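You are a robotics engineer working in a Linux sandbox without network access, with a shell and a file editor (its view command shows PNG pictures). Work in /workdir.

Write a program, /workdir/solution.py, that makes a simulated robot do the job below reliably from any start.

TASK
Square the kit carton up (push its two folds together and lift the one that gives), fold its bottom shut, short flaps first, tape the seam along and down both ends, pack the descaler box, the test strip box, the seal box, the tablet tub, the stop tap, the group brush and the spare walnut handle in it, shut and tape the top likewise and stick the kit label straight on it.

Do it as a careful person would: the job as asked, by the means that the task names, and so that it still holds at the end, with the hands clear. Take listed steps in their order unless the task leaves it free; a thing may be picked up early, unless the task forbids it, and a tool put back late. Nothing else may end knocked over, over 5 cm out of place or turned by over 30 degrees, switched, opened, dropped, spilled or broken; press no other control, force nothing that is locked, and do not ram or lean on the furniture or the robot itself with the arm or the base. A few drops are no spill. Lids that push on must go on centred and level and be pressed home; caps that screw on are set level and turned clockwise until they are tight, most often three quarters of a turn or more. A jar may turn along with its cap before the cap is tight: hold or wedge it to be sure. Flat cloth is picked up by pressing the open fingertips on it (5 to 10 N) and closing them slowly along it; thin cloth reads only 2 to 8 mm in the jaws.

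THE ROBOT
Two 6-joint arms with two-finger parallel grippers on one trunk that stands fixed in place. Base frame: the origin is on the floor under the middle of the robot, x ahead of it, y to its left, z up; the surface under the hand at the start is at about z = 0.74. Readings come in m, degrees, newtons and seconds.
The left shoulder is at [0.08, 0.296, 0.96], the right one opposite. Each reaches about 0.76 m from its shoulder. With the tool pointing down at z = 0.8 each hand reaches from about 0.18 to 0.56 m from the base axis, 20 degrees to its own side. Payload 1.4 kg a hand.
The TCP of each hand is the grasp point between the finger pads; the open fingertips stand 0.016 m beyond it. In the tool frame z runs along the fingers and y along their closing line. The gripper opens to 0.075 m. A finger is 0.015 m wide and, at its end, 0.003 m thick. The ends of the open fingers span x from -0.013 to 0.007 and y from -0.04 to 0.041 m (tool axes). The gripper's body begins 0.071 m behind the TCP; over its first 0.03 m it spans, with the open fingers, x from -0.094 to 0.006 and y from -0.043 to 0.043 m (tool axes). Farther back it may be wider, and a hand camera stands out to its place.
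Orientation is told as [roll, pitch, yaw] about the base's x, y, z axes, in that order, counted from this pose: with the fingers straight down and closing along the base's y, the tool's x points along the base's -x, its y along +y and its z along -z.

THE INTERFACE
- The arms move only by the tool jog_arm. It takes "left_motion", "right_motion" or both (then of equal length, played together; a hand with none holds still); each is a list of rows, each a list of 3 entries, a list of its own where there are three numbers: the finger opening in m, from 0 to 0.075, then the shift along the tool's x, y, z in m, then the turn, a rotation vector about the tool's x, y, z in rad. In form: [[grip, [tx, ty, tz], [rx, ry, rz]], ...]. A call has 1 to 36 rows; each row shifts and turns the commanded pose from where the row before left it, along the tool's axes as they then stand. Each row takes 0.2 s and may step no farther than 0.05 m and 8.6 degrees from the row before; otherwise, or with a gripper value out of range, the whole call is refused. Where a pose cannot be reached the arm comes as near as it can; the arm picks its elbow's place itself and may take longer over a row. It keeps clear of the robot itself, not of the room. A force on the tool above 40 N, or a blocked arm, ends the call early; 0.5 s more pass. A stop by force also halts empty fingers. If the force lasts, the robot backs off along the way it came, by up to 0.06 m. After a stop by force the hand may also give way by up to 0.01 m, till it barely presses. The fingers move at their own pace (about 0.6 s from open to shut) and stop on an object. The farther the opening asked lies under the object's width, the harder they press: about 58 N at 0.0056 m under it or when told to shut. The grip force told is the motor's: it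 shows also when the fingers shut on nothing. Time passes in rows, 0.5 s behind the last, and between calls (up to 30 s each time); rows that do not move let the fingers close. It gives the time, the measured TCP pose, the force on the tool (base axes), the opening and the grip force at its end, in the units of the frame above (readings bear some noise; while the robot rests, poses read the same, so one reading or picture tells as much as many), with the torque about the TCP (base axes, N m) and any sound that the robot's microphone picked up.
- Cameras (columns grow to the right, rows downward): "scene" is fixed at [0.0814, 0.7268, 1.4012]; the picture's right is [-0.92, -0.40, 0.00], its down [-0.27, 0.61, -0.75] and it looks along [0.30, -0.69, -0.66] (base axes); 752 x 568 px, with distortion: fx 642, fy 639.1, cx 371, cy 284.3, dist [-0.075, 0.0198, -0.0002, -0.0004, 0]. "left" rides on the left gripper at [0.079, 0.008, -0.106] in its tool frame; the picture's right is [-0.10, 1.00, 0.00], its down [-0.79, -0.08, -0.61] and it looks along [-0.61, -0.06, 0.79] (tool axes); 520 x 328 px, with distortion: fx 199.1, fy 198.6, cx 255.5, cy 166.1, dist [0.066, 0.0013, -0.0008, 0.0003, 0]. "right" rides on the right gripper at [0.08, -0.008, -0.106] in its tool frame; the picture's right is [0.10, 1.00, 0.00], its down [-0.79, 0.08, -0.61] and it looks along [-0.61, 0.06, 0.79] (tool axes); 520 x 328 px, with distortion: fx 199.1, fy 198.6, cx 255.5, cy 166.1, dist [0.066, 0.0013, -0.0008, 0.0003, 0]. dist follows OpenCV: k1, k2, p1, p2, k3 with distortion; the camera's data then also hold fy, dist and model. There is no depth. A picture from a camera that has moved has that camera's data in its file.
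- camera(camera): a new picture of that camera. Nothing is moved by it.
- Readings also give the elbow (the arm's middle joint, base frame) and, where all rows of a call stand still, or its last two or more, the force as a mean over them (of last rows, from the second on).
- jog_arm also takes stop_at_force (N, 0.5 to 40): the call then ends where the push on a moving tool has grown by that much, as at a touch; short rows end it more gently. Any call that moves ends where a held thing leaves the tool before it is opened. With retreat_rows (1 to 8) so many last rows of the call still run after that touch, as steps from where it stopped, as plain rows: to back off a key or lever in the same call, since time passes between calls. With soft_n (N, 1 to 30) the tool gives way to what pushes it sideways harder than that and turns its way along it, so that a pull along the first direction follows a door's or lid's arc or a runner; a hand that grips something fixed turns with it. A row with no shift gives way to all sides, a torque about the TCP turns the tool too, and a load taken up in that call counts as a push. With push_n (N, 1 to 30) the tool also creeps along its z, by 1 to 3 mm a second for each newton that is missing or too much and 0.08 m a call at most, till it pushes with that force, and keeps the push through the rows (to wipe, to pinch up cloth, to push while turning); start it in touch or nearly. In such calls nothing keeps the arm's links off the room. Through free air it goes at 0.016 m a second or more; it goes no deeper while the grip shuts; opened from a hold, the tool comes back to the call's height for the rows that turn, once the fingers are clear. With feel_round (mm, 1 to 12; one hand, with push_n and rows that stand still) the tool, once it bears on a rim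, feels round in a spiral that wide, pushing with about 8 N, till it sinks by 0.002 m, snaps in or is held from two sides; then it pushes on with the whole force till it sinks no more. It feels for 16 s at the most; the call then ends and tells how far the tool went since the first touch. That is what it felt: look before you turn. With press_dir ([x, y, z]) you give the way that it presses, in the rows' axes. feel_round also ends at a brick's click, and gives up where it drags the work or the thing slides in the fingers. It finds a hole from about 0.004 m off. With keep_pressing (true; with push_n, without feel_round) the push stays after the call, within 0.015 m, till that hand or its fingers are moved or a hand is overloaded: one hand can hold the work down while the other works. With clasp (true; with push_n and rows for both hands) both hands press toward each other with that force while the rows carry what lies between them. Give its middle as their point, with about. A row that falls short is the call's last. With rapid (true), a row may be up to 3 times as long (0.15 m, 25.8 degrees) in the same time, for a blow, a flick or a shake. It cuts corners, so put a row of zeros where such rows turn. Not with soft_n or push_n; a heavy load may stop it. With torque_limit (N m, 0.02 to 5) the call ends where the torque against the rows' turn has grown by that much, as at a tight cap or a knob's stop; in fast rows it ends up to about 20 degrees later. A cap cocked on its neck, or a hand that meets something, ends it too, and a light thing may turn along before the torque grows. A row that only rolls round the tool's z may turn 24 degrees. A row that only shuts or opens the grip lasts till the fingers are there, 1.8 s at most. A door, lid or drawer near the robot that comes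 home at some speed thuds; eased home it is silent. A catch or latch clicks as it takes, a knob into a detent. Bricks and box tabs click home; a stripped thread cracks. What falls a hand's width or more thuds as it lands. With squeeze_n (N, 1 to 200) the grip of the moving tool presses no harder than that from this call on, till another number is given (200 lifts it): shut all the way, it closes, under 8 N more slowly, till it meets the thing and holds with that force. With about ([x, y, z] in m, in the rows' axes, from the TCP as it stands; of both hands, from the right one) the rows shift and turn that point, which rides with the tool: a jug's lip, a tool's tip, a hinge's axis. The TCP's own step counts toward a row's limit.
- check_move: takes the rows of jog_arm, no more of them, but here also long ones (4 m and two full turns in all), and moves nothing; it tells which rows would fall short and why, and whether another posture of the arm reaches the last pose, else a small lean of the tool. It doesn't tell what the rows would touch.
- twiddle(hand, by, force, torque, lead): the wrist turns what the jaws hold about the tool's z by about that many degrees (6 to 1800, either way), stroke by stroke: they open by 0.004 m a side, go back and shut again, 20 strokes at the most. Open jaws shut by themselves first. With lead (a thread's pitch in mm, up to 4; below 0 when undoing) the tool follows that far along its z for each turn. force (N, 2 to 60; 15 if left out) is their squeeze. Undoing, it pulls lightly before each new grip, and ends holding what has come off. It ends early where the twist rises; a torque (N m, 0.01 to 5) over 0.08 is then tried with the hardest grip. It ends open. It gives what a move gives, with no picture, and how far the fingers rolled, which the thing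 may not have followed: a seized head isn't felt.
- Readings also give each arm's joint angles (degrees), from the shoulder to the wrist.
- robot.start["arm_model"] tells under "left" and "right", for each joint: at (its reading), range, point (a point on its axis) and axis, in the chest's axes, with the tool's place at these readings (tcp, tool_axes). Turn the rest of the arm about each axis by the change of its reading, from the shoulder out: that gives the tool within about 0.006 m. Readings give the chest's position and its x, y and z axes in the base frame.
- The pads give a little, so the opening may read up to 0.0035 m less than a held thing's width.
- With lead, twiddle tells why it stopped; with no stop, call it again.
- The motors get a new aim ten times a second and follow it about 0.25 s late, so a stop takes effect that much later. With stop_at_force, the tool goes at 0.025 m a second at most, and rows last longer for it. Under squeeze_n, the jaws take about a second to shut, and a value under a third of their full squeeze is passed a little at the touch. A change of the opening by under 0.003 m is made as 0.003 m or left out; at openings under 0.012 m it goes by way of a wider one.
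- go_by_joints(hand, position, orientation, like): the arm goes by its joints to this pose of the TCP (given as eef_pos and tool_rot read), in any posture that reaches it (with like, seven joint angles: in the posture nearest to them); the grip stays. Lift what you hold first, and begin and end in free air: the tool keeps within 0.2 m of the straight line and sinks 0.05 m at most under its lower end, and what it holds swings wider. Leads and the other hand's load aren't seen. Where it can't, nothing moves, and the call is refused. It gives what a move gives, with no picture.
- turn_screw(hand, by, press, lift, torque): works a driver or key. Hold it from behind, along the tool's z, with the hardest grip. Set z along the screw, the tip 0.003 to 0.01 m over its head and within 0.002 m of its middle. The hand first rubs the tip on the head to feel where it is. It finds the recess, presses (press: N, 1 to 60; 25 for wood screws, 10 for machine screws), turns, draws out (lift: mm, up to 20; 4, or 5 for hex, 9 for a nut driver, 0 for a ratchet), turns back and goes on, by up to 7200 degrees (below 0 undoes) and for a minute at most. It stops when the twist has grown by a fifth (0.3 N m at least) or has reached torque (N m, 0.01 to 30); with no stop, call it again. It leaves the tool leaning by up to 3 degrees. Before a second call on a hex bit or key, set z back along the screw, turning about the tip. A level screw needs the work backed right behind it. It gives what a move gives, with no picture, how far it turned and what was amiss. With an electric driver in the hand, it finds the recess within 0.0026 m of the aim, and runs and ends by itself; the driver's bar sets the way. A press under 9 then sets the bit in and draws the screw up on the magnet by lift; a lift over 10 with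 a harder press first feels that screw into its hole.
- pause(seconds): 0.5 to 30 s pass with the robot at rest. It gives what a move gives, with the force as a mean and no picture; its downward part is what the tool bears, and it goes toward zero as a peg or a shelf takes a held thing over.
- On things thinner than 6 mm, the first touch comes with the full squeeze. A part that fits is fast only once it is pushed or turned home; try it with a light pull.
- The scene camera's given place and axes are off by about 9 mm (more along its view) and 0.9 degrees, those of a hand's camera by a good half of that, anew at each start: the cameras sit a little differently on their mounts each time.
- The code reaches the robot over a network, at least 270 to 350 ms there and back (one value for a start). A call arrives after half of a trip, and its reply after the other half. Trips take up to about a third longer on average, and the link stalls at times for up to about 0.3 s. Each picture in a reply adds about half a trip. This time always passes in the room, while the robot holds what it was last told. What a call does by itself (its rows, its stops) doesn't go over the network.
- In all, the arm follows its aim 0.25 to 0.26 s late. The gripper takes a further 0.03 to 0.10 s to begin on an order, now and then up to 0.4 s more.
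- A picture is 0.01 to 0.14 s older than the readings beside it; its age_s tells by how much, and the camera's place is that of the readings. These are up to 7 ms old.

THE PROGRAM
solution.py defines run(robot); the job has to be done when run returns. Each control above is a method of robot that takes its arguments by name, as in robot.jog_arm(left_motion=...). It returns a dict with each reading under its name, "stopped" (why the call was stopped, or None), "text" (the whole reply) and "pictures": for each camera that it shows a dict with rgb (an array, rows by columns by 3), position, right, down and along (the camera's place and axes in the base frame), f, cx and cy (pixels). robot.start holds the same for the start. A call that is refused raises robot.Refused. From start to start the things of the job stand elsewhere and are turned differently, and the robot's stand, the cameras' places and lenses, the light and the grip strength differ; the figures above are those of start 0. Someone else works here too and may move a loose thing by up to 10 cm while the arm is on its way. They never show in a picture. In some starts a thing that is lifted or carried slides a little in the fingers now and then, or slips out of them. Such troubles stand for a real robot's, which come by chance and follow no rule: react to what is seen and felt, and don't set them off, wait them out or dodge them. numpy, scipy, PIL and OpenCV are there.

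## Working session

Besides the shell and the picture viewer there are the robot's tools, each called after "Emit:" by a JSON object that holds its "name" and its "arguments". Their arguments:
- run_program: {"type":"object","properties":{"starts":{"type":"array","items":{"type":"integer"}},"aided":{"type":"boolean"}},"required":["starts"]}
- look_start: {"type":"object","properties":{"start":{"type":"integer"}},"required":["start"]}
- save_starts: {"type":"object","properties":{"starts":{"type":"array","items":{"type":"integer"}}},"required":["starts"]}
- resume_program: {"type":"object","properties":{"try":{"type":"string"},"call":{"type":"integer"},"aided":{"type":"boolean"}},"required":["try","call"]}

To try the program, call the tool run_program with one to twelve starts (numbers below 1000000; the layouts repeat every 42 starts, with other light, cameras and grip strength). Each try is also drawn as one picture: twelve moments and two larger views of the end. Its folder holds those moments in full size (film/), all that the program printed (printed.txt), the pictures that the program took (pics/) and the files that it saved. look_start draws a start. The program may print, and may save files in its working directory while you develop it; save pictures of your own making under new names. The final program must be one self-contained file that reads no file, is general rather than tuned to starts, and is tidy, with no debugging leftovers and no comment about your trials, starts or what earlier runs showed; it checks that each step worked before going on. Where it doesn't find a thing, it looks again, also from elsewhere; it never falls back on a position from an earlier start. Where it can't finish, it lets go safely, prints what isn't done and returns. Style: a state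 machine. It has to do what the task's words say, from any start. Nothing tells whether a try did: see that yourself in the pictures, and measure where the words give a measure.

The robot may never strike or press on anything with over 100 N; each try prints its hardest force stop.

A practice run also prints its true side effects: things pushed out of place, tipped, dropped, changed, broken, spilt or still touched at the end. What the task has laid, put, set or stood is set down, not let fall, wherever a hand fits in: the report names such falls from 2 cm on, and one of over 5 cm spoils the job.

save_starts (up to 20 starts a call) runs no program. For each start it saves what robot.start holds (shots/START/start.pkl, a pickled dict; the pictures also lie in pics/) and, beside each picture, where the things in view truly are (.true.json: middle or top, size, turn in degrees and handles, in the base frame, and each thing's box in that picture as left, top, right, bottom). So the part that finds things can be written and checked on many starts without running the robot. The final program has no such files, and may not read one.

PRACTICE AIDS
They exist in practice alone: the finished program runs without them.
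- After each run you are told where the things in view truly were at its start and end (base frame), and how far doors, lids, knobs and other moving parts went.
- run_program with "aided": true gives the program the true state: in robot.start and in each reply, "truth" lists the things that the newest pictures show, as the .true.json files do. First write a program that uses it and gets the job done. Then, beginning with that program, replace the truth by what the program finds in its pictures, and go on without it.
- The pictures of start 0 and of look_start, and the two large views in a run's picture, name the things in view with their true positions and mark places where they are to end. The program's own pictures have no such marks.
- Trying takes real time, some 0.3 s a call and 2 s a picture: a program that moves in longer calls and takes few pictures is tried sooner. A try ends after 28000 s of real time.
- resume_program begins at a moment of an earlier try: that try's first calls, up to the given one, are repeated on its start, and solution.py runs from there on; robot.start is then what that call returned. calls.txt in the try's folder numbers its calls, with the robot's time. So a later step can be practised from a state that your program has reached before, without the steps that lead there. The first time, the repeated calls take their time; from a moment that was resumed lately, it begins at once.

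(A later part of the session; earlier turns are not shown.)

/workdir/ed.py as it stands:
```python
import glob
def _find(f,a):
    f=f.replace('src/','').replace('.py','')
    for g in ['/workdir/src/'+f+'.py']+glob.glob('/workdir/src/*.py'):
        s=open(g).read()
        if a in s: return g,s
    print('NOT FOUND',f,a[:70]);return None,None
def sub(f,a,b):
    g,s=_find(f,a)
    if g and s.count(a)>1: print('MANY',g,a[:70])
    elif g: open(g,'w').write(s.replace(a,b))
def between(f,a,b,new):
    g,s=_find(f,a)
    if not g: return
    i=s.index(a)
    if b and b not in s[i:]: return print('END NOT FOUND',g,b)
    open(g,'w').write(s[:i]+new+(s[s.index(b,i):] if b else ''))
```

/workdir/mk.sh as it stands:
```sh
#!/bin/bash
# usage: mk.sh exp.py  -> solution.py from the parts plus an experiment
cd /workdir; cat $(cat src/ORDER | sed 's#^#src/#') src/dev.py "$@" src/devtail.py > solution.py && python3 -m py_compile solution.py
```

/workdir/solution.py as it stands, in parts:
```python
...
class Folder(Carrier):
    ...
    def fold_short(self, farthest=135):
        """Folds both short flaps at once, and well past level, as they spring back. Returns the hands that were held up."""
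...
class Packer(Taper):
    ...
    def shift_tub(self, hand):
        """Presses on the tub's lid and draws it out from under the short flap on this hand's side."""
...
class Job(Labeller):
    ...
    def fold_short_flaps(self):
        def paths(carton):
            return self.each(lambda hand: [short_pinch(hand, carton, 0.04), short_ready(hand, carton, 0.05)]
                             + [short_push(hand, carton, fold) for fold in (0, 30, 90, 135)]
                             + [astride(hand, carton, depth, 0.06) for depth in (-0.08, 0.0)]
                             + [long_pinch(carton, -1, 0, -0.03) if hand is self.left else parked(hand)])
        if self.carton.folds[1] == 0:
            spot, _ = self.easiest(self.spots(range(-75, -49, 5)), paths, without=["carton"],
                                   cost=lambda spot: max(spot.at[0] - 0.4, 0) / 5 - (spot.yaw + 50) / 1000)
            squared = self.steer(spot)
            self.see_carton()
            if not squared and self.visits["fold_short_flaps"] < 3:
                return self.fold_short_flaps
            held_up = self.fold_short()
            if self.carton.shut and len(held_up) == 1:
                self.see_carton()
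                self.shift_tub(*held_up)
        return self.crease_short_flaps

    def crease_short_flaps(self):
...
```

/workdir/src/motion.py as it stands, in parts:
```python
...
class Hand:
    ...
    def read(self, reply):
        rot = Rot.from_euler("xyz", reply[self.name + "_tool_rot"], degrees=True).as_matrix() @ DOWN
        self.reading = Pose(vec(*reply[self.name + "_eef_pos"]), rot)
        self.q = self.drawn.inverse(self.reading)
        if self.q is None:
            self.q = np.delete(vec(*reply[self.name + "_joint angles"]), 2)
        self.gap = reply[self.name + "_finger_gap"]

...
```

```bash
cd /workdir && cat src/carry.py && cat src/dev.py | head -120 && cat exp/g5.py
```

```text
# ---------------------------------------------------------------- carrying things

LEANS = (0, -15, 15, -28, 28, -36, 36, -43, 42, -47, -51)
TILTS = (0, -10, 10, -18, 18, -28, 28, -36, 36, -43, 43)


def hovering(pose, share=1.0):
    return pose.ahead(-0.04 * share) + 0.035 * share * Z


@dataclass(frozen=True, eq=False)
class Grasp:
    """The tool's pose in a thing's axes, the thing's width there, the opening to come with, how far
    the shutting jaws turn the thing, and whether the fingers come down far enough beside it."""
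    pose: Pose
    width: float
    gap: float
    twist: float = 0.0
    deep: bool = True

    def at(self, at, yaw):
        return Pose(at + turn(Z, yaw) @ self.pose.p, turn(Z, yaw) @ self.pose.R)

    def seat(self, thing):
        """A thing's place and turn once the jaws have shut on it."""
        return thing.at + (turn(Z, thing.yaw) - turn(Z, thing.yaw + self.twist)) @ self.pose.p, thing.yaw + self.twist

    def filled(self, gap):
        return 0.45 * self.width < gap < max(self.width + 0.012, 0.041)


def grasp_of(thing, spin, lean=0.0, tilt=0.0, twist=0, slide=0.0):
    """Unspun, the camera is toward the thing's x. A lean points the fingers toward the camera's side, and a slide
    shifts them that way. A tilt points them sideways; the lower finger then slides over the table as the jaws shut."""
    R = turn(Z, spin) @ turn(X, tilt) @ turn(Y, -lean) @ tool_axes(-Z, X)
    width = thing.size[0] if spin % 180 == 90 else thing.width
    twist = twist * np.interp(width, (0.013, 0.03, 0.05, 0.06), (40, 30, 12, 0))
    corner = max(-0.007 * R[2, 0], 0.013 * R[2, 0])
    over_the_table = corner + width / 2 * abs(sin(tilt)) if tilt else max(corner + 0.003, thing.hold[1])
    camera_clear = 0.034 - R[2] @ vec(0.085, 0, -0.128)
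    tip = max(over_the_table, camera_clear)
    height = tip - FINGERTIP * R[2, 2]
    aside = (min(thing.size[2], width) / 2 - height) * np.tan(np.radians(tilt))
    gap = min((width + 0.02 * abs(sin(twist)) / cos(lean) ** 2) / cos(twist) + 0.022, OPEN)
    pose = Pose(vec(thing.hold[0], 0, height) + turn(Z, spin) @ vec(slide, aside, 0), R)
    return Grasp(pose, width, gap, twist, tip - corner < thing.hold[1] + 0.2 * width)


def square_grasps(thing, leans):
    spins = range(0, 360, 30 if len(thing.yaws) == 1 else 180)
    return (grasp for lean in leans for spin in spins if (grasp := grasp_of(thing, spin, lean)).deep)


def all_grasps(thing, tilts):
    """The plainest first. Short things can also be taken by their ends, and leaning fingers stay short of the middle."""
    round_, rated = len(thing.yaws) == 1, []
    for spin in range(0, 360, 30 if round_ else 90 if thing.size[0] < 0.062 else 180):
        crosswise = spin % 180 == 90 and not round_
        most = max(thing.size[int(crosswise)] / 2 - thing.hold[0] * cos(spin) - 0.018, 0.008)
        rated += [(abs(lean) + 1.5 * abs(tilt) + 30 * abs(twist) + 700 * slide + 35 * crosswise, (spin, lean, tilt, twist, slide))
                  for lean, tilt, twist, slide in product(LEANS, tilts, (0,) if round_ else (0, -1, 1), (0, most / 2, most))
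                  if abs(tilt) <= thing.tilt and (lean < -25 or not slide)]
    return (grasp for _, way in sorted(rated) if (grasp := grasp_of(thing, *way)).deep)


def outline(thing, at, yaw):
    """Points all over the patch of table that a thing covers."""
    xs, ys = (np.linspace(-size / 2, size / 2, int(size / 0.015) + 2) for size in thing.size[:2])
    return at + (grid(xs, ys, -TABLE).reshape(-1, 3) + thing.offset) @ turn(Z, yaw).T


def gap_to(thing, at, blocks):
    """How far a thing at this place is from the nearest block; below 0 inside of one."""
    return min(distance_to(outline(thing, at, thing.yaw), obstacle).min() for obstacle in blocks)


def balls_of(thing, grasp):
    """Balls that cover a held thing, in the tool's axes."""
    balls = thing.balls
    if balls is None:
        radius = max(thing.size[2] / 2, 0.016)
        xs, ys = (np.linspace(-1, 1, int(size / 0.04) + 1) * max(size / 2 - 0.6 * radius, 0) * (size > 0.04)
                  for size in thing.size[:2])
        balls = np.array([[x, y, thing.size[2] / 2, radius] for x in xs for y in ys])
    return np.c_[(balls[:, :3] - grasp.pose.p) @ grasp.pose.R, balls[:, 3]]


class Carrier(Watcher):
    """The robot as it picks things up and sets them down."""

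    def grasp_ease(self, hand, thing, grasp, at, yaw):
        pose = grasp.at(at, yaw)
        return self.ease({hand: [pose, hovering(pose)]}, [thing], grasp.gap, floor=0.0, touch=0.008)

    def usable(self, hand, thing, grasps, least):
        """The first of these grasps that leave a hand this margin. An arm that is nearly stretched is unsteady."""
        def fits(grasp):
            seat = grasp.seat(thing)
            q = hand.arm.inverse(grasp.at(*seat))
            return q is not None and (q[2] - 30) / 3000 > least and self.grasp_ease(hand, thing, grasp, *seat) > least
        return list(islice(filter(fits, grasps), 14))

    def free_places(self, thing, xs, ys, yaws, keep_out):
        """Places on the table where a thing would lie clear of all others."""
        others = [other.block() for other in self.standing_about([thing])]
        for yaw in yaws:
            middles = grid(xs, ys).reshape(-1, 3)
            points = middles[:, None] + outline(thing, np.zeros(3), yaw)
            gap = np.min([distance_to(points, obstacle) - 0.022 for obstacle in others]
                         + [distance_to(points, obstacle) for obstacle in keep_out + STAND], (0, 2))
            yield from ((at, yaw) for at in middles[(gap > 0) & self.on_the_table(points, 0.012).all(-1)])

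    def take_up(self, hand, thing, grasp):
        """Picks a thing up; returns False if it turns out to lie elsewhere or the grip fails."""
        at, yaw = thing.at, thing.yaw
        above = lambda share=1.0: hovering(grasp.at(*grasp.seat(thing)), share).opened(grasp.gap)
        self.make_way(hand)
        self.swing(hand, above())
        self.pause(0.5)
        if not thing.confirm([self.picture(camera) for camera in ((hand, None) if thing is self.gun else (hand,))]):
            self.look_for(hand, thing)
            thing.yaw = yaw + wrap(thing.yaw - yaw, thing.yaws.stop) * (len(thing.yaws) > 1)
            if norm(thing.at - at) > 0.012 or abs(thing.yaw - yaw) > 12:
                return False
            self.swing(hand, above())
        pose = above(0.0).opened(None)
        for share in (0.6, 0.3) if hand.q[2] < 80 else (0.6,):
            self.move(hand, above(share))
            self.settle(hand)
        self.move(hand, pose, step=0.012)
        if norm(hand.pose.p - pose.p) < 0.008 + 0.012 * abs(pose.R[2, 1]):
            self.set_grip(hand, 0.0, squeeze_n=thing.squeeze)
        if grasp.filled(hand.gap):
            hand.load = thing.weight, (vec(*(thing.offset + np.zeros(3))[:2], thing.size[2] / 2) - grasp.pose.p) @ grasp.pose.R
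            self.move(hand, pose, pose + 0.012 * Z, step=0.004)
        if not grasp.filled(hand.gap):
            self.move(hand, pose, step=0.006)
            self.let_go(hand, grasp.gap)
            self.move(hand, hovering(pose))
            self.look_for(hand, thing)
            thing.misses += norm(thing.at - at) < 0.02
            return False
        hand.holds, hand.held, hand.taken_from = (thing, grasp), balls_of(thing, grasp), grasp.seat(thing)
        thing.at, thing.home = None, thing.home or hand.taken_from
        self.move(hand, hovering(pose, 0.6), step=0.012, carrying=True)
        return True

    def let_go(self, hand, gap):
        """Opens the fingers, no lower than the thing has let the hand come."""
        hand.empty()
        rest = hand.aim.slack() + max(0.0, (hand.pose.p - hand.aim.p)[2] - 0.004) * Z
        self.play({hand: [rest, rest.opened(gap)]})

    def set_down(self, hand, at, yaw):
        thing, grasp = hand.holds
        pose = grasp.at(at, yaw)
        self.swing(hand, hovering(pose, 0.6), carrying=True)
        self.settle(hand, within=0.003, carrying=True)
        self.move(hand, pose + 0.01 * Z, step=0.012, carrying=True)
        self.move(hand, pose, step=0.004)
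        thing.at, thing.yaw = at, yaw
        self.let_go(hand, min(grasp.width + 0.016, OPEN))
        self.move(hand, hovering(pose), step=0.02)

    def note_loss(self, hand):
        """What has slipped out of a hand lies about under it."""
        (thing, grasp), pose = hand.holds, hand.pose
        hand.empty()
        R = pose.R @ grasp.pose.R.T
        thing.at, thing.yaw = on_table(pose.p - R @ grasp.pose.p), bearing(R[:, 0])
        if thing.tumbled:
            thing.materials, thing.parts, thing.others = thing.tumbled
        self.astray.append((hand, thing))

    def find_lost(self, hand, thing):
        """An item that has slipped over the open carton is inside, unless it is seen beside it."""
        if not (self.carton.shut and thing in self.items and distance_to(thing.at, self.carton.block()) < 0.03):
            self.look_for(hand, thing)
        elif not self.spot(thing, self.see_carton(), self.carton.at, 0.3):
            thing.at = None

    def carry(self, hand, thing, places, ways, suits=lambda at, yaw: True):
        """Takes a thing, by one of the grasps that ways() gives, to the first of these places that the hand
        gets it to and that suits. Returns False if there is none."""
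        for _ in range(5):
            grasps = ways()
            grasps = grasps[thing.misses % max(len(grasps), 1):]
            needs = [min(0.008, self.grasp_ease(hand, thing, grasp, *grasp.seat(thing)) - 0.001) for grasp in grasps]
            plans = ((grasp, at, yaw) for at, yaw in places for grasp, need in zip(grasps, needs)
                     if self.grasp_ease(hand, thing, grasp, at, yaw) > need)
            plan = next((plan for plan in plans if suits(*plan[1:])), None)
            if plan is None:
                return False
            if self.take_up(hand, thing, plan[0]):
                self.set_down(hand, *plan[1:])
                thing.misses = 0
                return True
        raise Trouble(f"the {thing.name} could not be picked up")

    def drag_in(self, hand, thing):
        """Presses on a thing that lies too far off to be gripped and draws it toward the shoulder."""
        part = max(thing.placed((*thing.at[:2], thing.yaw)), key=lambda part: part[:, 2].max())
        top, others = vec(*part.mean(0)[:2], part[:, 2].max()), self.obstacles([thing])
        out = heading(bearing(top - hand.arm.base))
        pulls = [-length * turn(Z, aside) @ out for length in (0.11, 0.06) for aside in (0, -25, 25, -50, 50)]
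        pull = next((pull for pull in pulls
                     if all(gap_to(thing, thing.at + share * pull, others) > 0 for share in (0.5, 1))), None)
        if pull is None:
            raise Trouble(f"no way to move the {thing.name}")

        def press(way):
            lean, spin = way
            return tip_at(top, tool_axes(sin(lean) * out - cos(lean) * Z, -out) @ turn(Z, spin))
        way, ease = self.easiest(list(product(range(20, 71, 5), (0, -45, 45, -90, 90))), without=[thing], touch=0.008,
                                 paths_of=lambda way: {hand: [press(way) + shift for shift in (0.04 * Z, 0 * Z, pull)]},
                                 cost=lambda way: way[0] / 5000 + abs(way[1]) / 20000)
        if ease < 0:
            raise Trouble(f"the {thing.name} is out of reach")
        pose, force = press(way), -(3.5 + thing.weight) * Z
        self.make_way(hand)
        self.swing(hand, (pose + 0.04 * Z).opened(0.0))
        self.settle(hand, within=0.003)
        self.move(hand, pose, pose.pushing(force), step=0.008)
        self.move(hand, pose.pushing(force) + pull, step=0.006)
        self.move(hand, hand.pose + 0.05 * Z, step=0.015)
        thing.at = thing.at + pull
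        self.look_for(hand, thing)

    def at_hand(self, thing, at, yaw, leans):
        """Whether the left hand can take a thing from this place with one of these leans."""
        return any(self.grasp_ease(self.left, thing, grasp, at, yaw) > 0.012 for grasp in square_grasps(thing, leans))

    def item_places(self, thing, ys, keep_out):
        return list(self.free_places(thing, np.arange(0.2, 0.72, 0.015), np.arange(*ys, 0.015), range(-180, 180, 30), keep_out))

    def move_one(self, things, keep_out, leans):
        """Takes one of these items to a place on the left, outside of these zones, where it is at hand with these
        leans, or failing that with any. The right hand passes on what the left one cannot take,
        and what neither can is drawn nearer. Returns False if there is no room."""
        shoulder, things = self.left.arm.base, sorted(things, key=lambda thing: -thing.at[1])
        tiers = (((0,), 0.007, leans), ((0,), 0.003, leans), ((0,), 0.003, LEANS),
                 (TILTS, 0.007, LEANS), (TILTS, 0.003, LEANS), (TILTS, 0.0, LEANS))
        too_far = list(things)
        for (tilts, least, handy), thing in product(tiers, things):
            ways = lambda hand: self.usable(hand, thing, all_grasps(thing, tilts), least)
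            hand = next(filter(ways, self.hands.values()), None)
            if hand is None:
                continue
            too_far = [other for other in too_far if other is not thing]
            if hand is self.left:
                places = sorted(self.item_places(thing, (-0.1, 0.58), keep_out), key=lambda place:
                                max(norm((place[0] - shoulder)[:2]), 0.42) - 0.5 * place[0][1] + 0.3 * place[0][0])
            else:
                places = sorted(self.item_places(thing, (max(thing.at[1] + 0.04, -0.1), 0.58), [self.carton.block()]),
                                key=lambda place: norm(place[0] - vec(0.4, 0.1, TABLE)))[:600]
            if self.carry(hand, thing, places, lambda: ways(hand), lambda at, yaw: self.at_hand(thing, at, yaw, handy)):
                return True
        if too_far:
            self.drag_in(min(self.hands.values(), key=lambda hand: norm(too_far[0].at - hand.arm.base)), too_far[0])
        return bool(too_far)

    def move_anywhere(self, thing, keep_out):
        """Takes an item to any place outside of these zones, as near to a shoulder as there is room."""
        for hand in self.hands.values():
            places = sorted(self.item_places(thing, (-0.7, 0.58), keep_out), key=lambda place: norm(place[0] - hand.arm.base))
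            if self.carry(hand, thing, places[:600], lambda: self.usable(hand, thing, all_grasps(thing, TILTS), 0.003)):
                return
        raise Trouble(f"there is no room for the {thing.name}")

    def put_aside(self, keep_out):
        """Takes away the items that lie in these zones and, while there is room, those out of the left hand's reach."""
        def handy(thing):
            return norm((thing.at - self.left.arm.base)[:2]) < 0.5 or self.at_hand(thing, thing.at, thing.yaw, LEANS)
        room = True
        for _ in range(3 * len(self.items)):
            amiss = [thing for thing in self.standing_about()
                     if thing in self.items and (gap_to(thing, thing.at, keep_out) < -0.006 or room and not handy(thing))]
            if not amiss:
                return
            if room:
                room = self.move_one(amiss, keep_out, LEANS[:4])
            else:
                self.move_anywhere(amiss[0], keep_out)
        raise Trouble("the table could not be cleared")




import builtins, sys, pickle, os, traceback, time
_log = open("log.txt", "w", buffering=1)
def print(*a, **k):
    builtins.print(*a, **k, file=_log)
np.set_printoptions(suppress=True,linewidth=200,precision=4)
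def angle_between(Ra, Rb):
    return np.degrees(norm(rotvec(Ra.T @ Rb)))
def start_no(): return int(os.path.basename(os.getcwd()).split('start')[-1].split('_')[0])
TRUTH={};FRESH=set();NCALL=[0]
def show(rig,tag="",*hands):
    s=f"{NCALL[0]} {rig.reply['time_s']:.0f}s {tag}"
    for h in hands:
        P=h.pose;s+=f" | {h.name[0]} {P.p.round(3)} off{((P.p-h.aim.p)*1000).round(0).astype(int)} {angle_between(P.R,h.aim.R):.0f}d g{h.gap*1000:.0f}"
    print(s,rig.heard.strip(),parts());rig.heard=""
def theta():
    w=[TRUTH[n]['now'] if 'back' not in n else 180-TRUTH[n]['now'] for n in FRESH if n.endswith(' wall')]
    return w[0] if w else None
def parts():
    T=TRUTH;s=""
    if 'kit carton' in FRESH: t=T['kit carton'];s+=f"y{t['yaw']:.0f} t{t['tilt']:.0f} "
    if theta() is not None: s+=f"th={theta():.0f} "
    for n in sorted(FRESH):
        if 'flap' in n and abs(T[n]['now'])>=2: s+="".join(w[0] for w in n.split()[2:4])+f"={T[n]['now']:.0f} "
    return s
_rec=open("rec.pkl","wb");_take=Rig.take
def _dtake(self,reply):
    NCALL[0]+=1
    if 'truth' in reply: FRESH.clear();FRESH.update(t['name'] for t in reply['truth']);TRUTH.update({t['name']:t for t in reply['truth']})
    if 'out of reach' in reply['text']: print('!!',[l[:150] for l in reply['text'].split('\n') if 'out of reach' in l])
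    r=_take(self,reply)
    pickle.dump(dict(n=NCALL[0],state={h.name:(h.pose.p,h.pose.R,h.aim.p,h.aim.R,h.torque) for h in self.hands.values()},**{k:v for k,v in reply.items() if k not in('pictures','text')}),_rec);_rec.flush()
    return r
Rig.take=_dtake
_play=Rig.play
def _dplay(self,paths,**o):
    for h,P in paths.items():
        k=[h.arm.reach(p) for p in P];i=int(np.argmin(k))
        if k[i]<-4: print('!! reach',NCALL[0],h.name,i,len(P),round(k[i],1),P[i].p.round(3),None if k[i]==-50 else h.arm.inverse(P[i]).round())
    return _play(self,paths,**o)
Rig.play=_dplay
def dump_pictures(pics,name):
    pickle.dump([dict(p.__dict__) for p in pics],open(name,'wb'))
import types as _t
_M=sys.modules['sol']=_t.ModuleType('sol')
for _n,_c in list(globals().items()):
    if isinstance(_c,type) and _c.__module__==__name__: _c.__module__='sol';setattr(_M,_n,_c)
TN={'tape gun':'blue tape gun','label':'kit label'}
def thing_err(t):
    g=TRUTH.get(TN.get(t.name,t.name))
    if not g or t.at is None: return '?'
    e=(t.at-vec(*(g.get('handles') or [g['centre']])[0]))[:2]*1000
    return f"{e[0]:.0f},{e[1]:.0f},{wrap(t.yaw-g['yaw'],180)*(len(t.yaws)>1):.0f}"+(f" TILT{g['tilt']}" if g['tilt']>8 else '')
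def carton_err(c):
    W=np.array([p[0] for p in c.panels()[::3]]);E=[]
    for n in ('kit carton','kit carton left wall','kit carton right wall','kit carton back wall'):
        if n in FRESH: d=W-TRUTH[n]['centre'];E.append(d[norm(d).argmin()]*1000)
    return f"{I(c.at[:2])} y{c.yaw:.0f} s{c.skew:.0f} f{c.folds[0]:.0f}/{c.folds[2]:.0f} err {np.mean(E,0).round().astype(int)} max {norm(E).max():.0f}" if E else f'{c.values} ?'
def _wrap(cls,name,after):
    f=getattr(cls,name)
    def g(self,*a,**k):
        r=f(self,*a,**k);after(self,r,*a,**k);return r
    g.__name__=name;setattr(cls,name,g)
_fitted=Carton.fitted;LASTFIT=[[],0]
def _dfit(self,pictures):
    r=_fitted(self,pictures);LASTFIT[0]=pictures;r[0].__dict__['q']=r[1].agreement;return r
Carton.fitted=_dfit
_see=Watcher.see_carton
def _dsee(self):
    ex=[self.carton,*self.or_else];D=lambda c:{k:v for k,v in c.__dict__.items() if k!='q'}
    try: return _see(self)
    finally:
        print(f"{NCALL[0]} SEE q{self.carton.__dict__.get('q',0):.2f} n{len(LASTFIT[0])}",carton_err(self.carton),parts())
        pickle.dump(dict(pics=[dict(p.__dict__,trust=np.float16(p.trust)) for p in LASTFIT[0]],expected=[D(c) for c in ex],got=D(self.carton),truth={n:TRUTH[n] for n in FRESH}),open(f'see_{NCALL[0]}.pkl','wb'))
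Watcher.see_carton=_dsee
FITS=[Fit(0)]
_wrap(Thing,'fit',lambda s,r,*a:FITS.append(r))
def lastq():
    f=max(FITS,key=lambda f:f.agreement*min(f.views,1));FITS[:]=[Fit(0)];return f'q{f.agreement:.2f} v{f.views:.1f}'
def _spot(self,r,t,pics,*a):
    q=lastq()
    if len(pics)<=10 or not r:
        print(f"{NCALL[0]} spot {t.name[-10:]} {r} {q} {thing_err(t)}")
        if len(pics)<=10: pickle.dump(dict(pics=[dict(p.__dict__) for p in pics],name=t.name,truth={n:TRUTH[n] for n in FRESH}),open(f'spot_{NCALL[0]}.pkl','wb'))
_wrap(Watcher,'spot',_spot)
_wrap(Carrier,'take_up',lambda s,r,h,t,g:print(f"{NCALL[0]} took {r} {h.name[0]} z{g.pose.R[:,2].round(1)} tw{g.twist:.0f} gap{h.gap*1000:.0f}"))
_sd=Carrier.set_down
def _dsd(self,h,*a):
    t=h.holds[0];_sd(self,h,*a);print(f"{NCALL[0]} set {t.at[:2].round(2)} {thing_err(t)}",self.heard.strip());self.heard=''
Carrier.set_down=_dsd
for _n in 'slide break_open push_square roll steer fold_short crease_short bend_long press_long'.split():
    _wrap(Folder,_n,lambda s,r,*a,_n=_n,**k:show(s,_n))
def snapshot(job,state):
    d={k:v for k,v in job.__dict__.items() if k not in('robot','reply','step')}
    pickle.dump((d,state,NCALL[0],dict(TRUTH)),open(f'state_{NCALL[0]}_{state}.pkl','wb'))
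def drive(robot,stop=None,resume=None,first=None,limit=150,troubles=7):
    job=Job(robot);state=job.survey
    if resume:
        if isinstance(resume,dict): resume=resume[start_no()]
        import glob
        d,name,NCALL[0],T=pickle.load(open(sorted(glob.glob('/workdir/runs/%s_start%d/state_%d_*.pkl'%(resume[0],start_no(),resume[1])),key=os.path.getmtime)[-1],'rb'));TRUTH.update(T)
        for new,old in zip([job.gun,job.label,job.leaflet]+job.items,[d['gun'],d['label'],d['leaflet']]+d['items']):
            old.__dict__.update({k:v for k,v in new.__dict__.items() if k not in('at','yaw','home','readied')})
        d.pop('troubles',0);d.pop('fit',0);d.pop('tape_votes',0)
        if 'or_else' not in d: d.pop('to_do')
        if 'gun_home' in d: d['gun'].home=d.pop('gun_home')
        job.__dict__.update(d)
        for h in job.hands.values():
            if h.holds and h.holds[1]: h.holds[1].__dict__.setdefault('width',h.holds[0].width)
        name={'check_tape':'check_flaps'}.get(name,name) if resume[0]<='085' else name
        state=getattr(job,first or (resume[2] if len(resume)>2 else name))
        for h in job.hands.values(): h.__dict__.setdefault('unsure',False)
    count=[0,0]
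    def step(state):
        print(f"== {NCALL[0]} {job.reply['time_s']:.0f}s {state.__name__}");snapshot(job,state.__name__)
        count[0]+=1;count[1]+=state.__name__=='recover'
        if state.__name__==stop or count[0]>limit or count[1]>troubles: return None
        def traced():
            try: return state()
def run(robot):
    drive(robot)
```

```bash
cd /workdir && python3 - <<'E'
from ed import *
sub('job',"""                self.shift_tub(*held_up)
""","""                self.shift_tub(*held_up)
                self.fold_short()
""")
E
cp -r src old/src_095 && ./mk.sh exp/g5.py && python3 -c "import ast;ast.parse(open('solution.py').read())" && cat src/motion.py src/survey.py
```

```text
# ---------------------------------------------------------------- moving the arms

class Hand:
    """What is known of one hand: where it is meant to be and what it was last told."""

    def __init__(self, name, start):
        self.name = name
        self.drawn, self.arm = Arm(name), TrueArm(name)
        self.empty()
        self.taken_from = None
        self.grip = min(OPEN, float(start[name + "_finger_gap"]))
        self.read(start)
        self.restart()

    def empty(self):
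        """Holds no thing by any grasp: nothing to keep clear of the room, and no weight."""
        self.holds, self.held, self.load = None, NO_BALLS, (0.0, np.zeros(3))

    def read(self, reply):
        rot = Rot.from_euler("xyz", reply[self.name + "_tool_rot"], degrees=True).as_matrix() @ DOWN
        self.reading = Pose(vec(*reply[self.name + "_eef_pos"]), rot)
        self.q = self.drawn.inverse(self.reading)
        if self.q is None:
            self.q = np.delete(vec(*reply[self.name + "_joint angles"]), 2)
        self.gap = reply[self.name + "_finger_gap"]

    def restart(self):
        """Takes up from where the hand has come to rest, after the arm has made that its command."""
        self.command, self.wanted, self.unsure = self.reading, self.q, False
        self.drift, self.torque = np.zeros((2, 6))
        self.relax()

    def relax(self):
        """Aims at no more than staying where the hand is."""
        self.aim, self.bias = self.pose, np.zeros(6)

    def reckon(self):
        """Works out from the joints what the arm is following, since it has not taken a command as given."""
        self.command = self.command_for(self.q, self.torque_at(self.q, replace(self.pose, wrench=self.aim.wrench)))
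        self.unsure = True

    @property
    def pose(self):
        return self.arm.forward(self.q - GIVE * self.torque)

    def torque_at(self, q, pose):
        weight, middle = self.load
        return self.arm.jacobian(q) @ pose.pushing(weight * Z, pose.p + pose.R @ middle).wrench

    def command_for(self, q, torque):
        return self.drawn.forward(np.clip(q + torque / STIFFNESS + FRICTION * self.drift + self.bias, LOW + 0.5, HIGH - 0.5))

    def ask(self, pose):
        """The command that makes the soft joints come to rest at this pose, with its wrench and their friction."""
        q = self.arm.solve(pose)
        self.torque = self.torque_at(q, pose)
        q = q + GIVE * self.torque
        self.drift = np.clip(self.drift + (q - self.wanted) / 0.3, -1, 1)
        self.aim, self.wanted = replace(pose, grip=None), q
        return self.command_for(q, self.torque).opened(pose.grip)

    def rows(self, commands):
        rows = []
        for to in commands:
            p, R = self.command.p, self.command.R
            self.grip = self.grip if to.grip is None else float(to.grip)
            rows.append([self.grip, (R.T @ (to.p - p)).tolist(), rotvec(R.T @ to.R).tolist()])
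            self.command = to
        return rows

    def correct(self, gain, most):
        """Asks the joints for more where they have fallen behind, up to a force of about `most`."""
        bias = self.bias + gain * (self.wanted - self.q)
        levers = norm(self.arm.jacobian(self.q)[:, :3]) + 0.03
        self.bias = bias / max(1.0, (np.abs(bias) * STIFFNESS / levers).max() / most)

    def balls(self, q=None):
        return arm_balls(self.arm, self.q if q is None else q, hand_balls(max(self.grip, self.gap), self.held))


class Rig:
    """The two arms, moved along paths of true poses."""

    def __init__(self, robot):
        self.robot = robot
        self.reply = robot.start
        self.hands = {name: Hand(name, robot.start) for name in HANDS}
        self.left, self.right = self.hands.values()
        self.heard = ""

    def obstacles(self, without=()):
        return []

    def take(self, reply):
        self.reply = reply
        self.heard += " " + str(reply.get("heard") or "")
        for hand in self.hands.values():
            hand.read(reply)
        return reply

    def other(self, hand):
        return self.hands[OTHER[hand.name]]

    def send(self, commands, carrying, options):
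        """Sends the commands of one or both hands in as many rows and calls as they take.
        Unless something is carried, a thing that leaves the fingers does not end the move."""
        while len(next(iter(commands.values()))):
            steps = {hand: [] for hand in commands}
            for together in zip(*commands.values()):
                legs = [(steps[hand][-1] if steps[hand] else hand.command, to) for hand, to in zip(commands, together)]
                count = max(len(line(*leg, 0.049, 8.5)) for leg in legs)
                for hand, leg in zip(commands, legs):
                    steps[hand] += line(*leg, count=count)
            motion = {hand.name + "_motion": hand.rows(steps[hand][:36]) for hand in commands}
            before = {hand: hand.reading.p for hand in self.hands.values()}
            reply = self.take(self.robot.jog_arm(**motion, **options))
            stopped, done = reply["stopped"], 36
            if stopped and (carrying or "left the tool" not in stopped):
                for hand, place in before.items():
                    if hand in commands or norm(hand.reading.p - place) > 0.003:
                        hand.restart()
                raise Trouble(f"the move was stopped: {stopped}")
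            if stopped:
                done = int(re.search(r"row (\d+)", stopped).group(1))
            for hand in commands:
                if stopped:
                    hand.command, hand.unsure = hand.reading, True
                elif f"{hand.name} hand out of reach" in reply["text"]:
                    hand.reckon()
            commands = {hand: steps[hand][done:] for hand in commands}

    def play(self, paths, carrying=False, **options):
        """Runs a path for one or both hands; the shorter one waits at its end."""
        n = max(map(len, paths.values()))
        self.send({hand: [hand.ask(pose) for pose in list(path) + [path[-1]] * (n - len(path))]
                   for hand, path in paths.items()}, carrying, options)

    def move(self, hand, *poses, step=0.03, turn_step=7.0, **options):
        """Straight lines through these poses."""
        corners = (hand.aim,) + poses
        self.play({hand: sum((line(a, b, step, turn_step) for a, b in zip(corners, poses)), [])}, **options)

    def both(self, poses, count=None, **options):
        """A straight line for each hand, at the same time."""
        count = count or max(len(line(hand.aim, pose)) for hand, pose in poses.items())
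        self.play({hand: line(hand.aim, pose, count=count) for hand, pose in poses.items()}, **options)

    def track(self, paths, chunk=2, most=12.0, within=1.0, **options):
        """Follows the paths in short calls, and after each makes up for what has held the hands back.
        At the end it goes on with that for a while, till they are so near to their aim."""
        count = max(map(len, paths.values()))
        for k in range(0, count + 4 * chunk, chunk):
            if k >= count and all(norm(hand.pose.p - hand.aim.p) < within for hand in paths):
                return
            self.play({hand: path[k:k + chunk] or path[-1:] for hand, path in paths.items()}, **options)
            for hand in paths:
                hand.correct(0.7, most)

    def settle(self, *hands, within=0.0015, **options):
        """Brings hands that hang free closer to their aim."""
        for _ in range(3):
            off = [hand for hand in hands if norm(hand.pose.p - hand.aim.p) > within and hand.arm.reach(hand.aim) > 1]
            if not off:
                return
            for hand in off:
                hand.correct(0.8, 4.0)
            self.play({hand: [hand.aim] for hand in off}, **options)

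    def set_grip(self, hand, gap, **options):
        self.play({hand: [hand.aim.opened(gap)]}, **options)

    def room(self, hand, q, without=()):
        """The free room round an arm at these joint angles."""
        return clearance(*hand.balls(q), STAND + self.obstacles(without), self.other(hand).balls())

    def ease(self, paths, without=(), gap=0.0, floor=-1.0, touch=0.0):
        """The least margin that these poses of one or both hands leave, to obstacles and, at 2.5 mm a degree,
        to the joints' limits. Once it is under `floor`, it isn't worked out further. Obstacles count as `touch` smaller."""
        least, angles = 0.04, {}
        for hand, poses in paths.items():
            least = min([least] + [hand.arm.reach(pose) / 400 for pose in poses])
            if least < max(floor, -0.1):
                return least
            angles[hand] = np.array([hand.arm.inverse(pose) for pose in poses])
        obstacles, balls = [(middle, axes, half - touch) for middle, axes, half in self.obstacles(without)], None
        for hand, q in angles.items():
            own = arm_balls(hand.arm, q, hand_balls(paths[hand][0].grip or gap, hand.held))
            least, balls = min(least, clearance(*own, STAND + obstacles, balls, low=True, sunk=touch).min()), own
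        return least

    def easiest(self, choices, paths_of, cost=lambda choice: 0.0, **options):
        """The choice whose poses leave the most margin, less its cost; and that margin."""
        best, worth, margin = None, -1.0, -1.0
        for choice in sorted(choices, key=cost):
            if 0.04 - cost(choice) <= worth:
                break
            ease = self.ease(paths_of(choice), floor=worth + cost(choice), **options)
            if ease - cost(choice) > worth:
                best, worth, margin = choice, ease - cost(choice), ease
        if best is None:
            raise Trouble("there is no room for the next move")
        return best, margin

    def anchor(self, hand):
        """Gives a free hand its command outright, so that the shifts of the rows count from there."""
        rot, hand.unsure = Rot.from_matrix(hand.command.R @ DOWN).as_euler("xyz", degrees=True), False
        with suppress(self.robot.Refused):
            self.take(self.robot.go_by_joints(hand=hand.name, position=hand.command.p.tolist(), orientation=rot.tolist(),
                                              like=self.reply[hand.name + "_joint angles"]))

    def swing(self, hand, pose, without=(), **options):
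        """Takes a hand to this pose through free air."""
        if hand.unsure:
            self.anchor(hand)
        qa, qb = hand.arm.solve(hand.aim), hand.arm.solve(pose)
        corners = find_way(qa, qb, lambda q: self.room(hand, q, without))
        if corners is None:
            raise Trouble(f"no free way for the {hand.name} arm")
        path = []
        for a, b in zip(corners, corners[1:]):
            for n in range(1, 200):
                p, R = hand.arm.chain(np.linspace(a, b, n + 1))[:2]
                turns = np.degrees(norm(rotvec(R[1:] @ R[:-1].transpose(0, 2, 1))))
                if norm(np.diff(p, axis=0)).max() < 0.04 and turns.max() < 8:
                    break
            path += [Pose(*at) for at in zip(p[1:], R[1:])]
            path.append(path[-1])
        hand.bias = np.zeros(6)
        self.play({hand: path[:-2] + [pose]}, **options)
        if hand.unsure or norm(hand.pose.p - hand.arm.forward(qb).p) > 0.009:
            self.anchor(hand)
            self.play({hand: [pose]}, **options)

    def pause(self, seconds):
        self.take(self.robot.pause(seconds=seconds))


# ---------------------------------------------------------------- looking

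def parked(hand):
    return Pose(vec(0.27, 0.42 * hand.arm.side, 0.99), DOWN)


class Watcher(Rig):
    """The robot with what it has seen of the table."""

    def __init__(self, robot):
        super().__init__(robot)
        self.calibration = Calibration()
        self.table_tones, self.edges = {}, None
        self.carton, self.or_else, self.astray = None, [], []
        self.items = kit_items()
        self.gun, self.label, self.leaflet = tools()

    def standing_about(self, without=()):
        return [thing for thing in (self.gun, self.label, self.leaflet, *self.items)
                if thing.at is not None and thing not in without]

    def obstacles(self, without=()):
        if self.carton is None:
            return [block(vec(0.6, 0), 0, (0.9, 1.6, 0.1)), block(vec(0.82, 0), 0, (0.4, 1.0, 0.32))]
        blocks = [thing.block() for thing in self.standing_about(without)]
        if "opening" in without:
            return blocks + self.carton.panels()[::3] + self.carton.panels()[1::3]
        return blocks + [self.carton.block()] * ("carton" not in without)

    def on_the_table(self, points, inside=0.0):
        return ((points[..., :2] > self.edges[0] + inside) & (points[..., :2] < self.edges[1] - inside)).all(-1)

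    def picture(self, hand=None):
        name = hand.name if hand else "scene"
        picture = Picture(self.take({**self.reply, "heard": None, **self.robot.camera(camera=name)})["pictures"][name], hand)
        self.calibration.apply([picture])
        for other in self.hands.values():
            if other is not hand:
                middles, radii = other.balls()
                picture.hide(middles[0], radii)
        if name in self.table_tones:
            classify(picture, self.table_tones[name])
        return picture

    def park(self, *hands):
        for hand in hands:
            self.swing(hand, parked(hand))

    def make_way(self, hand, aside=0.25):
        """Parks the other arm, unless it is so far on its own side."""
        other = self.other(hand)
        if other.aim.p[1] * other.arm.side < aside and not other.holds:
            self.park(other)

    def tour(self, hand, poses):
        """Pictures from these poses, taken in a short order."""
        pictures, poses = [], list(poses)
        while poses:
            pose = poses.pop(int(np.argmin([joint_distance(hand.q, hand.arm.solve(pose)) for pose in poses])))
            self.swing(hand, pose)
            self.pause(0.5)
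            pictures.append(self.picture(hand))
        return pictures

    def overview(self, hand):
        """Poses from which a hand's camera shows its half of the table."""
        s = hand.arm.side
        return [view_of(on_table((x, s * y)), 0.36, s * azimuth, elevation) for x, y, azimuth, elevation in
                ((0.28, 0.0, -40, 72), (0.48, 0.0, -30, 65), (0.6, 0.22, -10, 60), (0.3, 0.3, 0, 76), (0.45, 0.45, 20, 68))]

    def calibrate(self):
        """Looks at the room from many postures and learns from it where cameras and hands truly are."""
        self.park(self.left, self.right)
        pictures = [self.picture()]
        chance = np.random.default_rng(int(self.reply["time_s"] // 60) + 1)
        for hand in self.hands.values():
            poses = self.overview(hand)
            while len(poses) < 16:
                target = chance.uniform((0.45, -0.25, TABLE), (0.85, 0.25, 0.95))
                way = target - chance.uniform((0.15, -0.15, 0.92), (0.55, 0.5, 1.25)) * [1, hand.arm.side, 1]
                elevation = np.degrees(np.arcsin(-way[2] / norm(way)))
                pose = view_of(target, norm(way), bearing(way), elevation, chance.uniform(-100, 100))
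                if hand.arm.reach(pose) > 8 and self.room(hand, hand.arm.inverse(pose))[0] > 0.04:
                    poses.append(pose)
            pictures += self.tour(hand, poses)
            self.park(hand)
        if self.calibration.fit(pictures) < 1000:
            raise Trouble("the cameras could not be calibrated")
        for hand in self.hands.values():
            hand.arm = self.calibration.arm(hand.name)
            hand.aim = hand.arm.forward(hand.wanted)
        for name in Calibration.PLACE:
            self.table_tones[name] = table_tone([picture for picture in pictures if picture.name == name])
        for picture in pictures:
            classify(picture, self.table_tones[picture.name])
        self.edges = table_edges(pictures)
        return pictures

    def spot(self, thing, pictures, near=vec(0.5, 0), within=0.6):
        """Whether the pictures show a thing round this place. If so, it is known to be there."""
        big = [other.block() for other in self.standing_about([thing]) if other not in self.items]
        if thing in self.items and self.carton is not None and self.carton.standing:
            big.append(grown(self.carton.block(), 0.005))

        def allowed(points):
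            return np.all([self.on_the_table(points, -0.02)] + [distance_to(points, obstacle) > 0 for obstacle in big], 0)
        return thing.find(pictures, near, within, allowed)

    def seek(self, *things, pictures=()):
        """Finds things wherever they are, if need be in new pictures from all round."""
        missing = [thing for thing in things if not (pictures and self.spot(thing, pictures))]
        pictures = []
        for hand in self.hands.values():
            if missing and not len(hand.held):
                poses = [pose + (self.clear_height() - min(pose.tip[2], self.clear_height())) * Z for pose in self.overview(hand)]
                pictures += self.tour(hand, [pose for pose in poses if self.ease({hand: [pose]}) > 0.005])
                self.park(hand)
                missing = [thing for thing in missing if not (pictures and self.spot(thing, pictures))]
        if missing:
            raise Trouble("not found: " + ", ".join(thing.name for thing in missing))

    def clear_height(self):
        return TABLE + 0.05 + (self.carton.block()[2][2] if self.carton else 0.1)

    def take_view(self, hand, points, farthest=0.4, aside=0.12):
        """Takes a hand, so far to its own side of them, to where its camera shows these points."""
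        self.make_way(hand, 0.0)
        s, middle = hand.arm.side, (points.min(0) + points.max(0)) / 2
        poses = {choice: view_of(middle + s * choice[0] * Y, farthest - choice[1], -s * choice[2], choice[3], dip=choice[4])
                 for choice in product((0.0, 0.12), (0, 0.05, 0.1), range(-45, 91, 15), (38, 50, 62, 74), (14, 24))}
        choices = [choice for choice, pose in poses.items() if s * (pose.p - middle)[1] > aside]
        choice, _ = self.easiest(choices, lambda choice: {hand: [poses[choice]]}, gap=OPEN, cost=lambda choice:
                                 0.05 * (1 - in_view(poses[choice], points)) + choice[1] / 20 + abs(choice[3] - 62) / 4000)
        self.swing(hand, poses[choice].opened(OPEN))

    def look_for(self, hand, thing):
        """Looks for a thing round the place where it was, and then everywhere."""
        self.take_view(hand, thing.block()[0] + thing.size[2] * Z + CORNERS * vec(0.1, 0.1, 0), 0.34, aside=-1.0)
        self.pause(0.5)
        if not self.spot(thing, [self.picture(hand), self.picture()], thing.at, 0.13):
            self.seek(thing)

    def carton_picture(self, hand):
        """A picture that counts less beyond the table, where floor and room may have the carton's colour."""
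        picture, (near, far) = self.picture(hand), self.edges
        table = block((near + far) / 2, 0, (*(far - near - 0.016), 0.001))
        picture.trust = 0.25 + 0.75 * picture.facing([table, self.leaflet.block()])
        return picture

    def see_carton(self):
        """Looks at the carton from both sides: it is as expected, or else like the other guess that fits best."""
        expected = [self.carton, *self.or_else]
        pictures, hands = [], [hand for hand in self.hands.values() if not hand.holds]
        for attempt, farthest in enumerate((0.4, 0.5, 0.45)):
            for hand in hands:
                self.take_view(hand, np.vstack(self.carton.parts()), farthest)
            self.pause(0.5)
            pictures = pictures[-3:] + [self.carton_picture(hand) for hand in (*hands, None)]
            guesses = [*expected, *(guess.sought(pictures) for guess in expected if attempt)]
            fits = [guess.fitted(pictures) for guess in guesses]
            carton, fit = max(fits, key=lambda pair: pair[1].support * (1.012 if pair is fits[0] else 1.0))
            agreement = fit.agreement * min(fit.views, 1.0)
            if agreement > 0.65:
                self.carton = carton
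            if agreement > 0.8:
                self.or_else = []
                return pictures
        raise Trouble("the carton does not look as it should")
```

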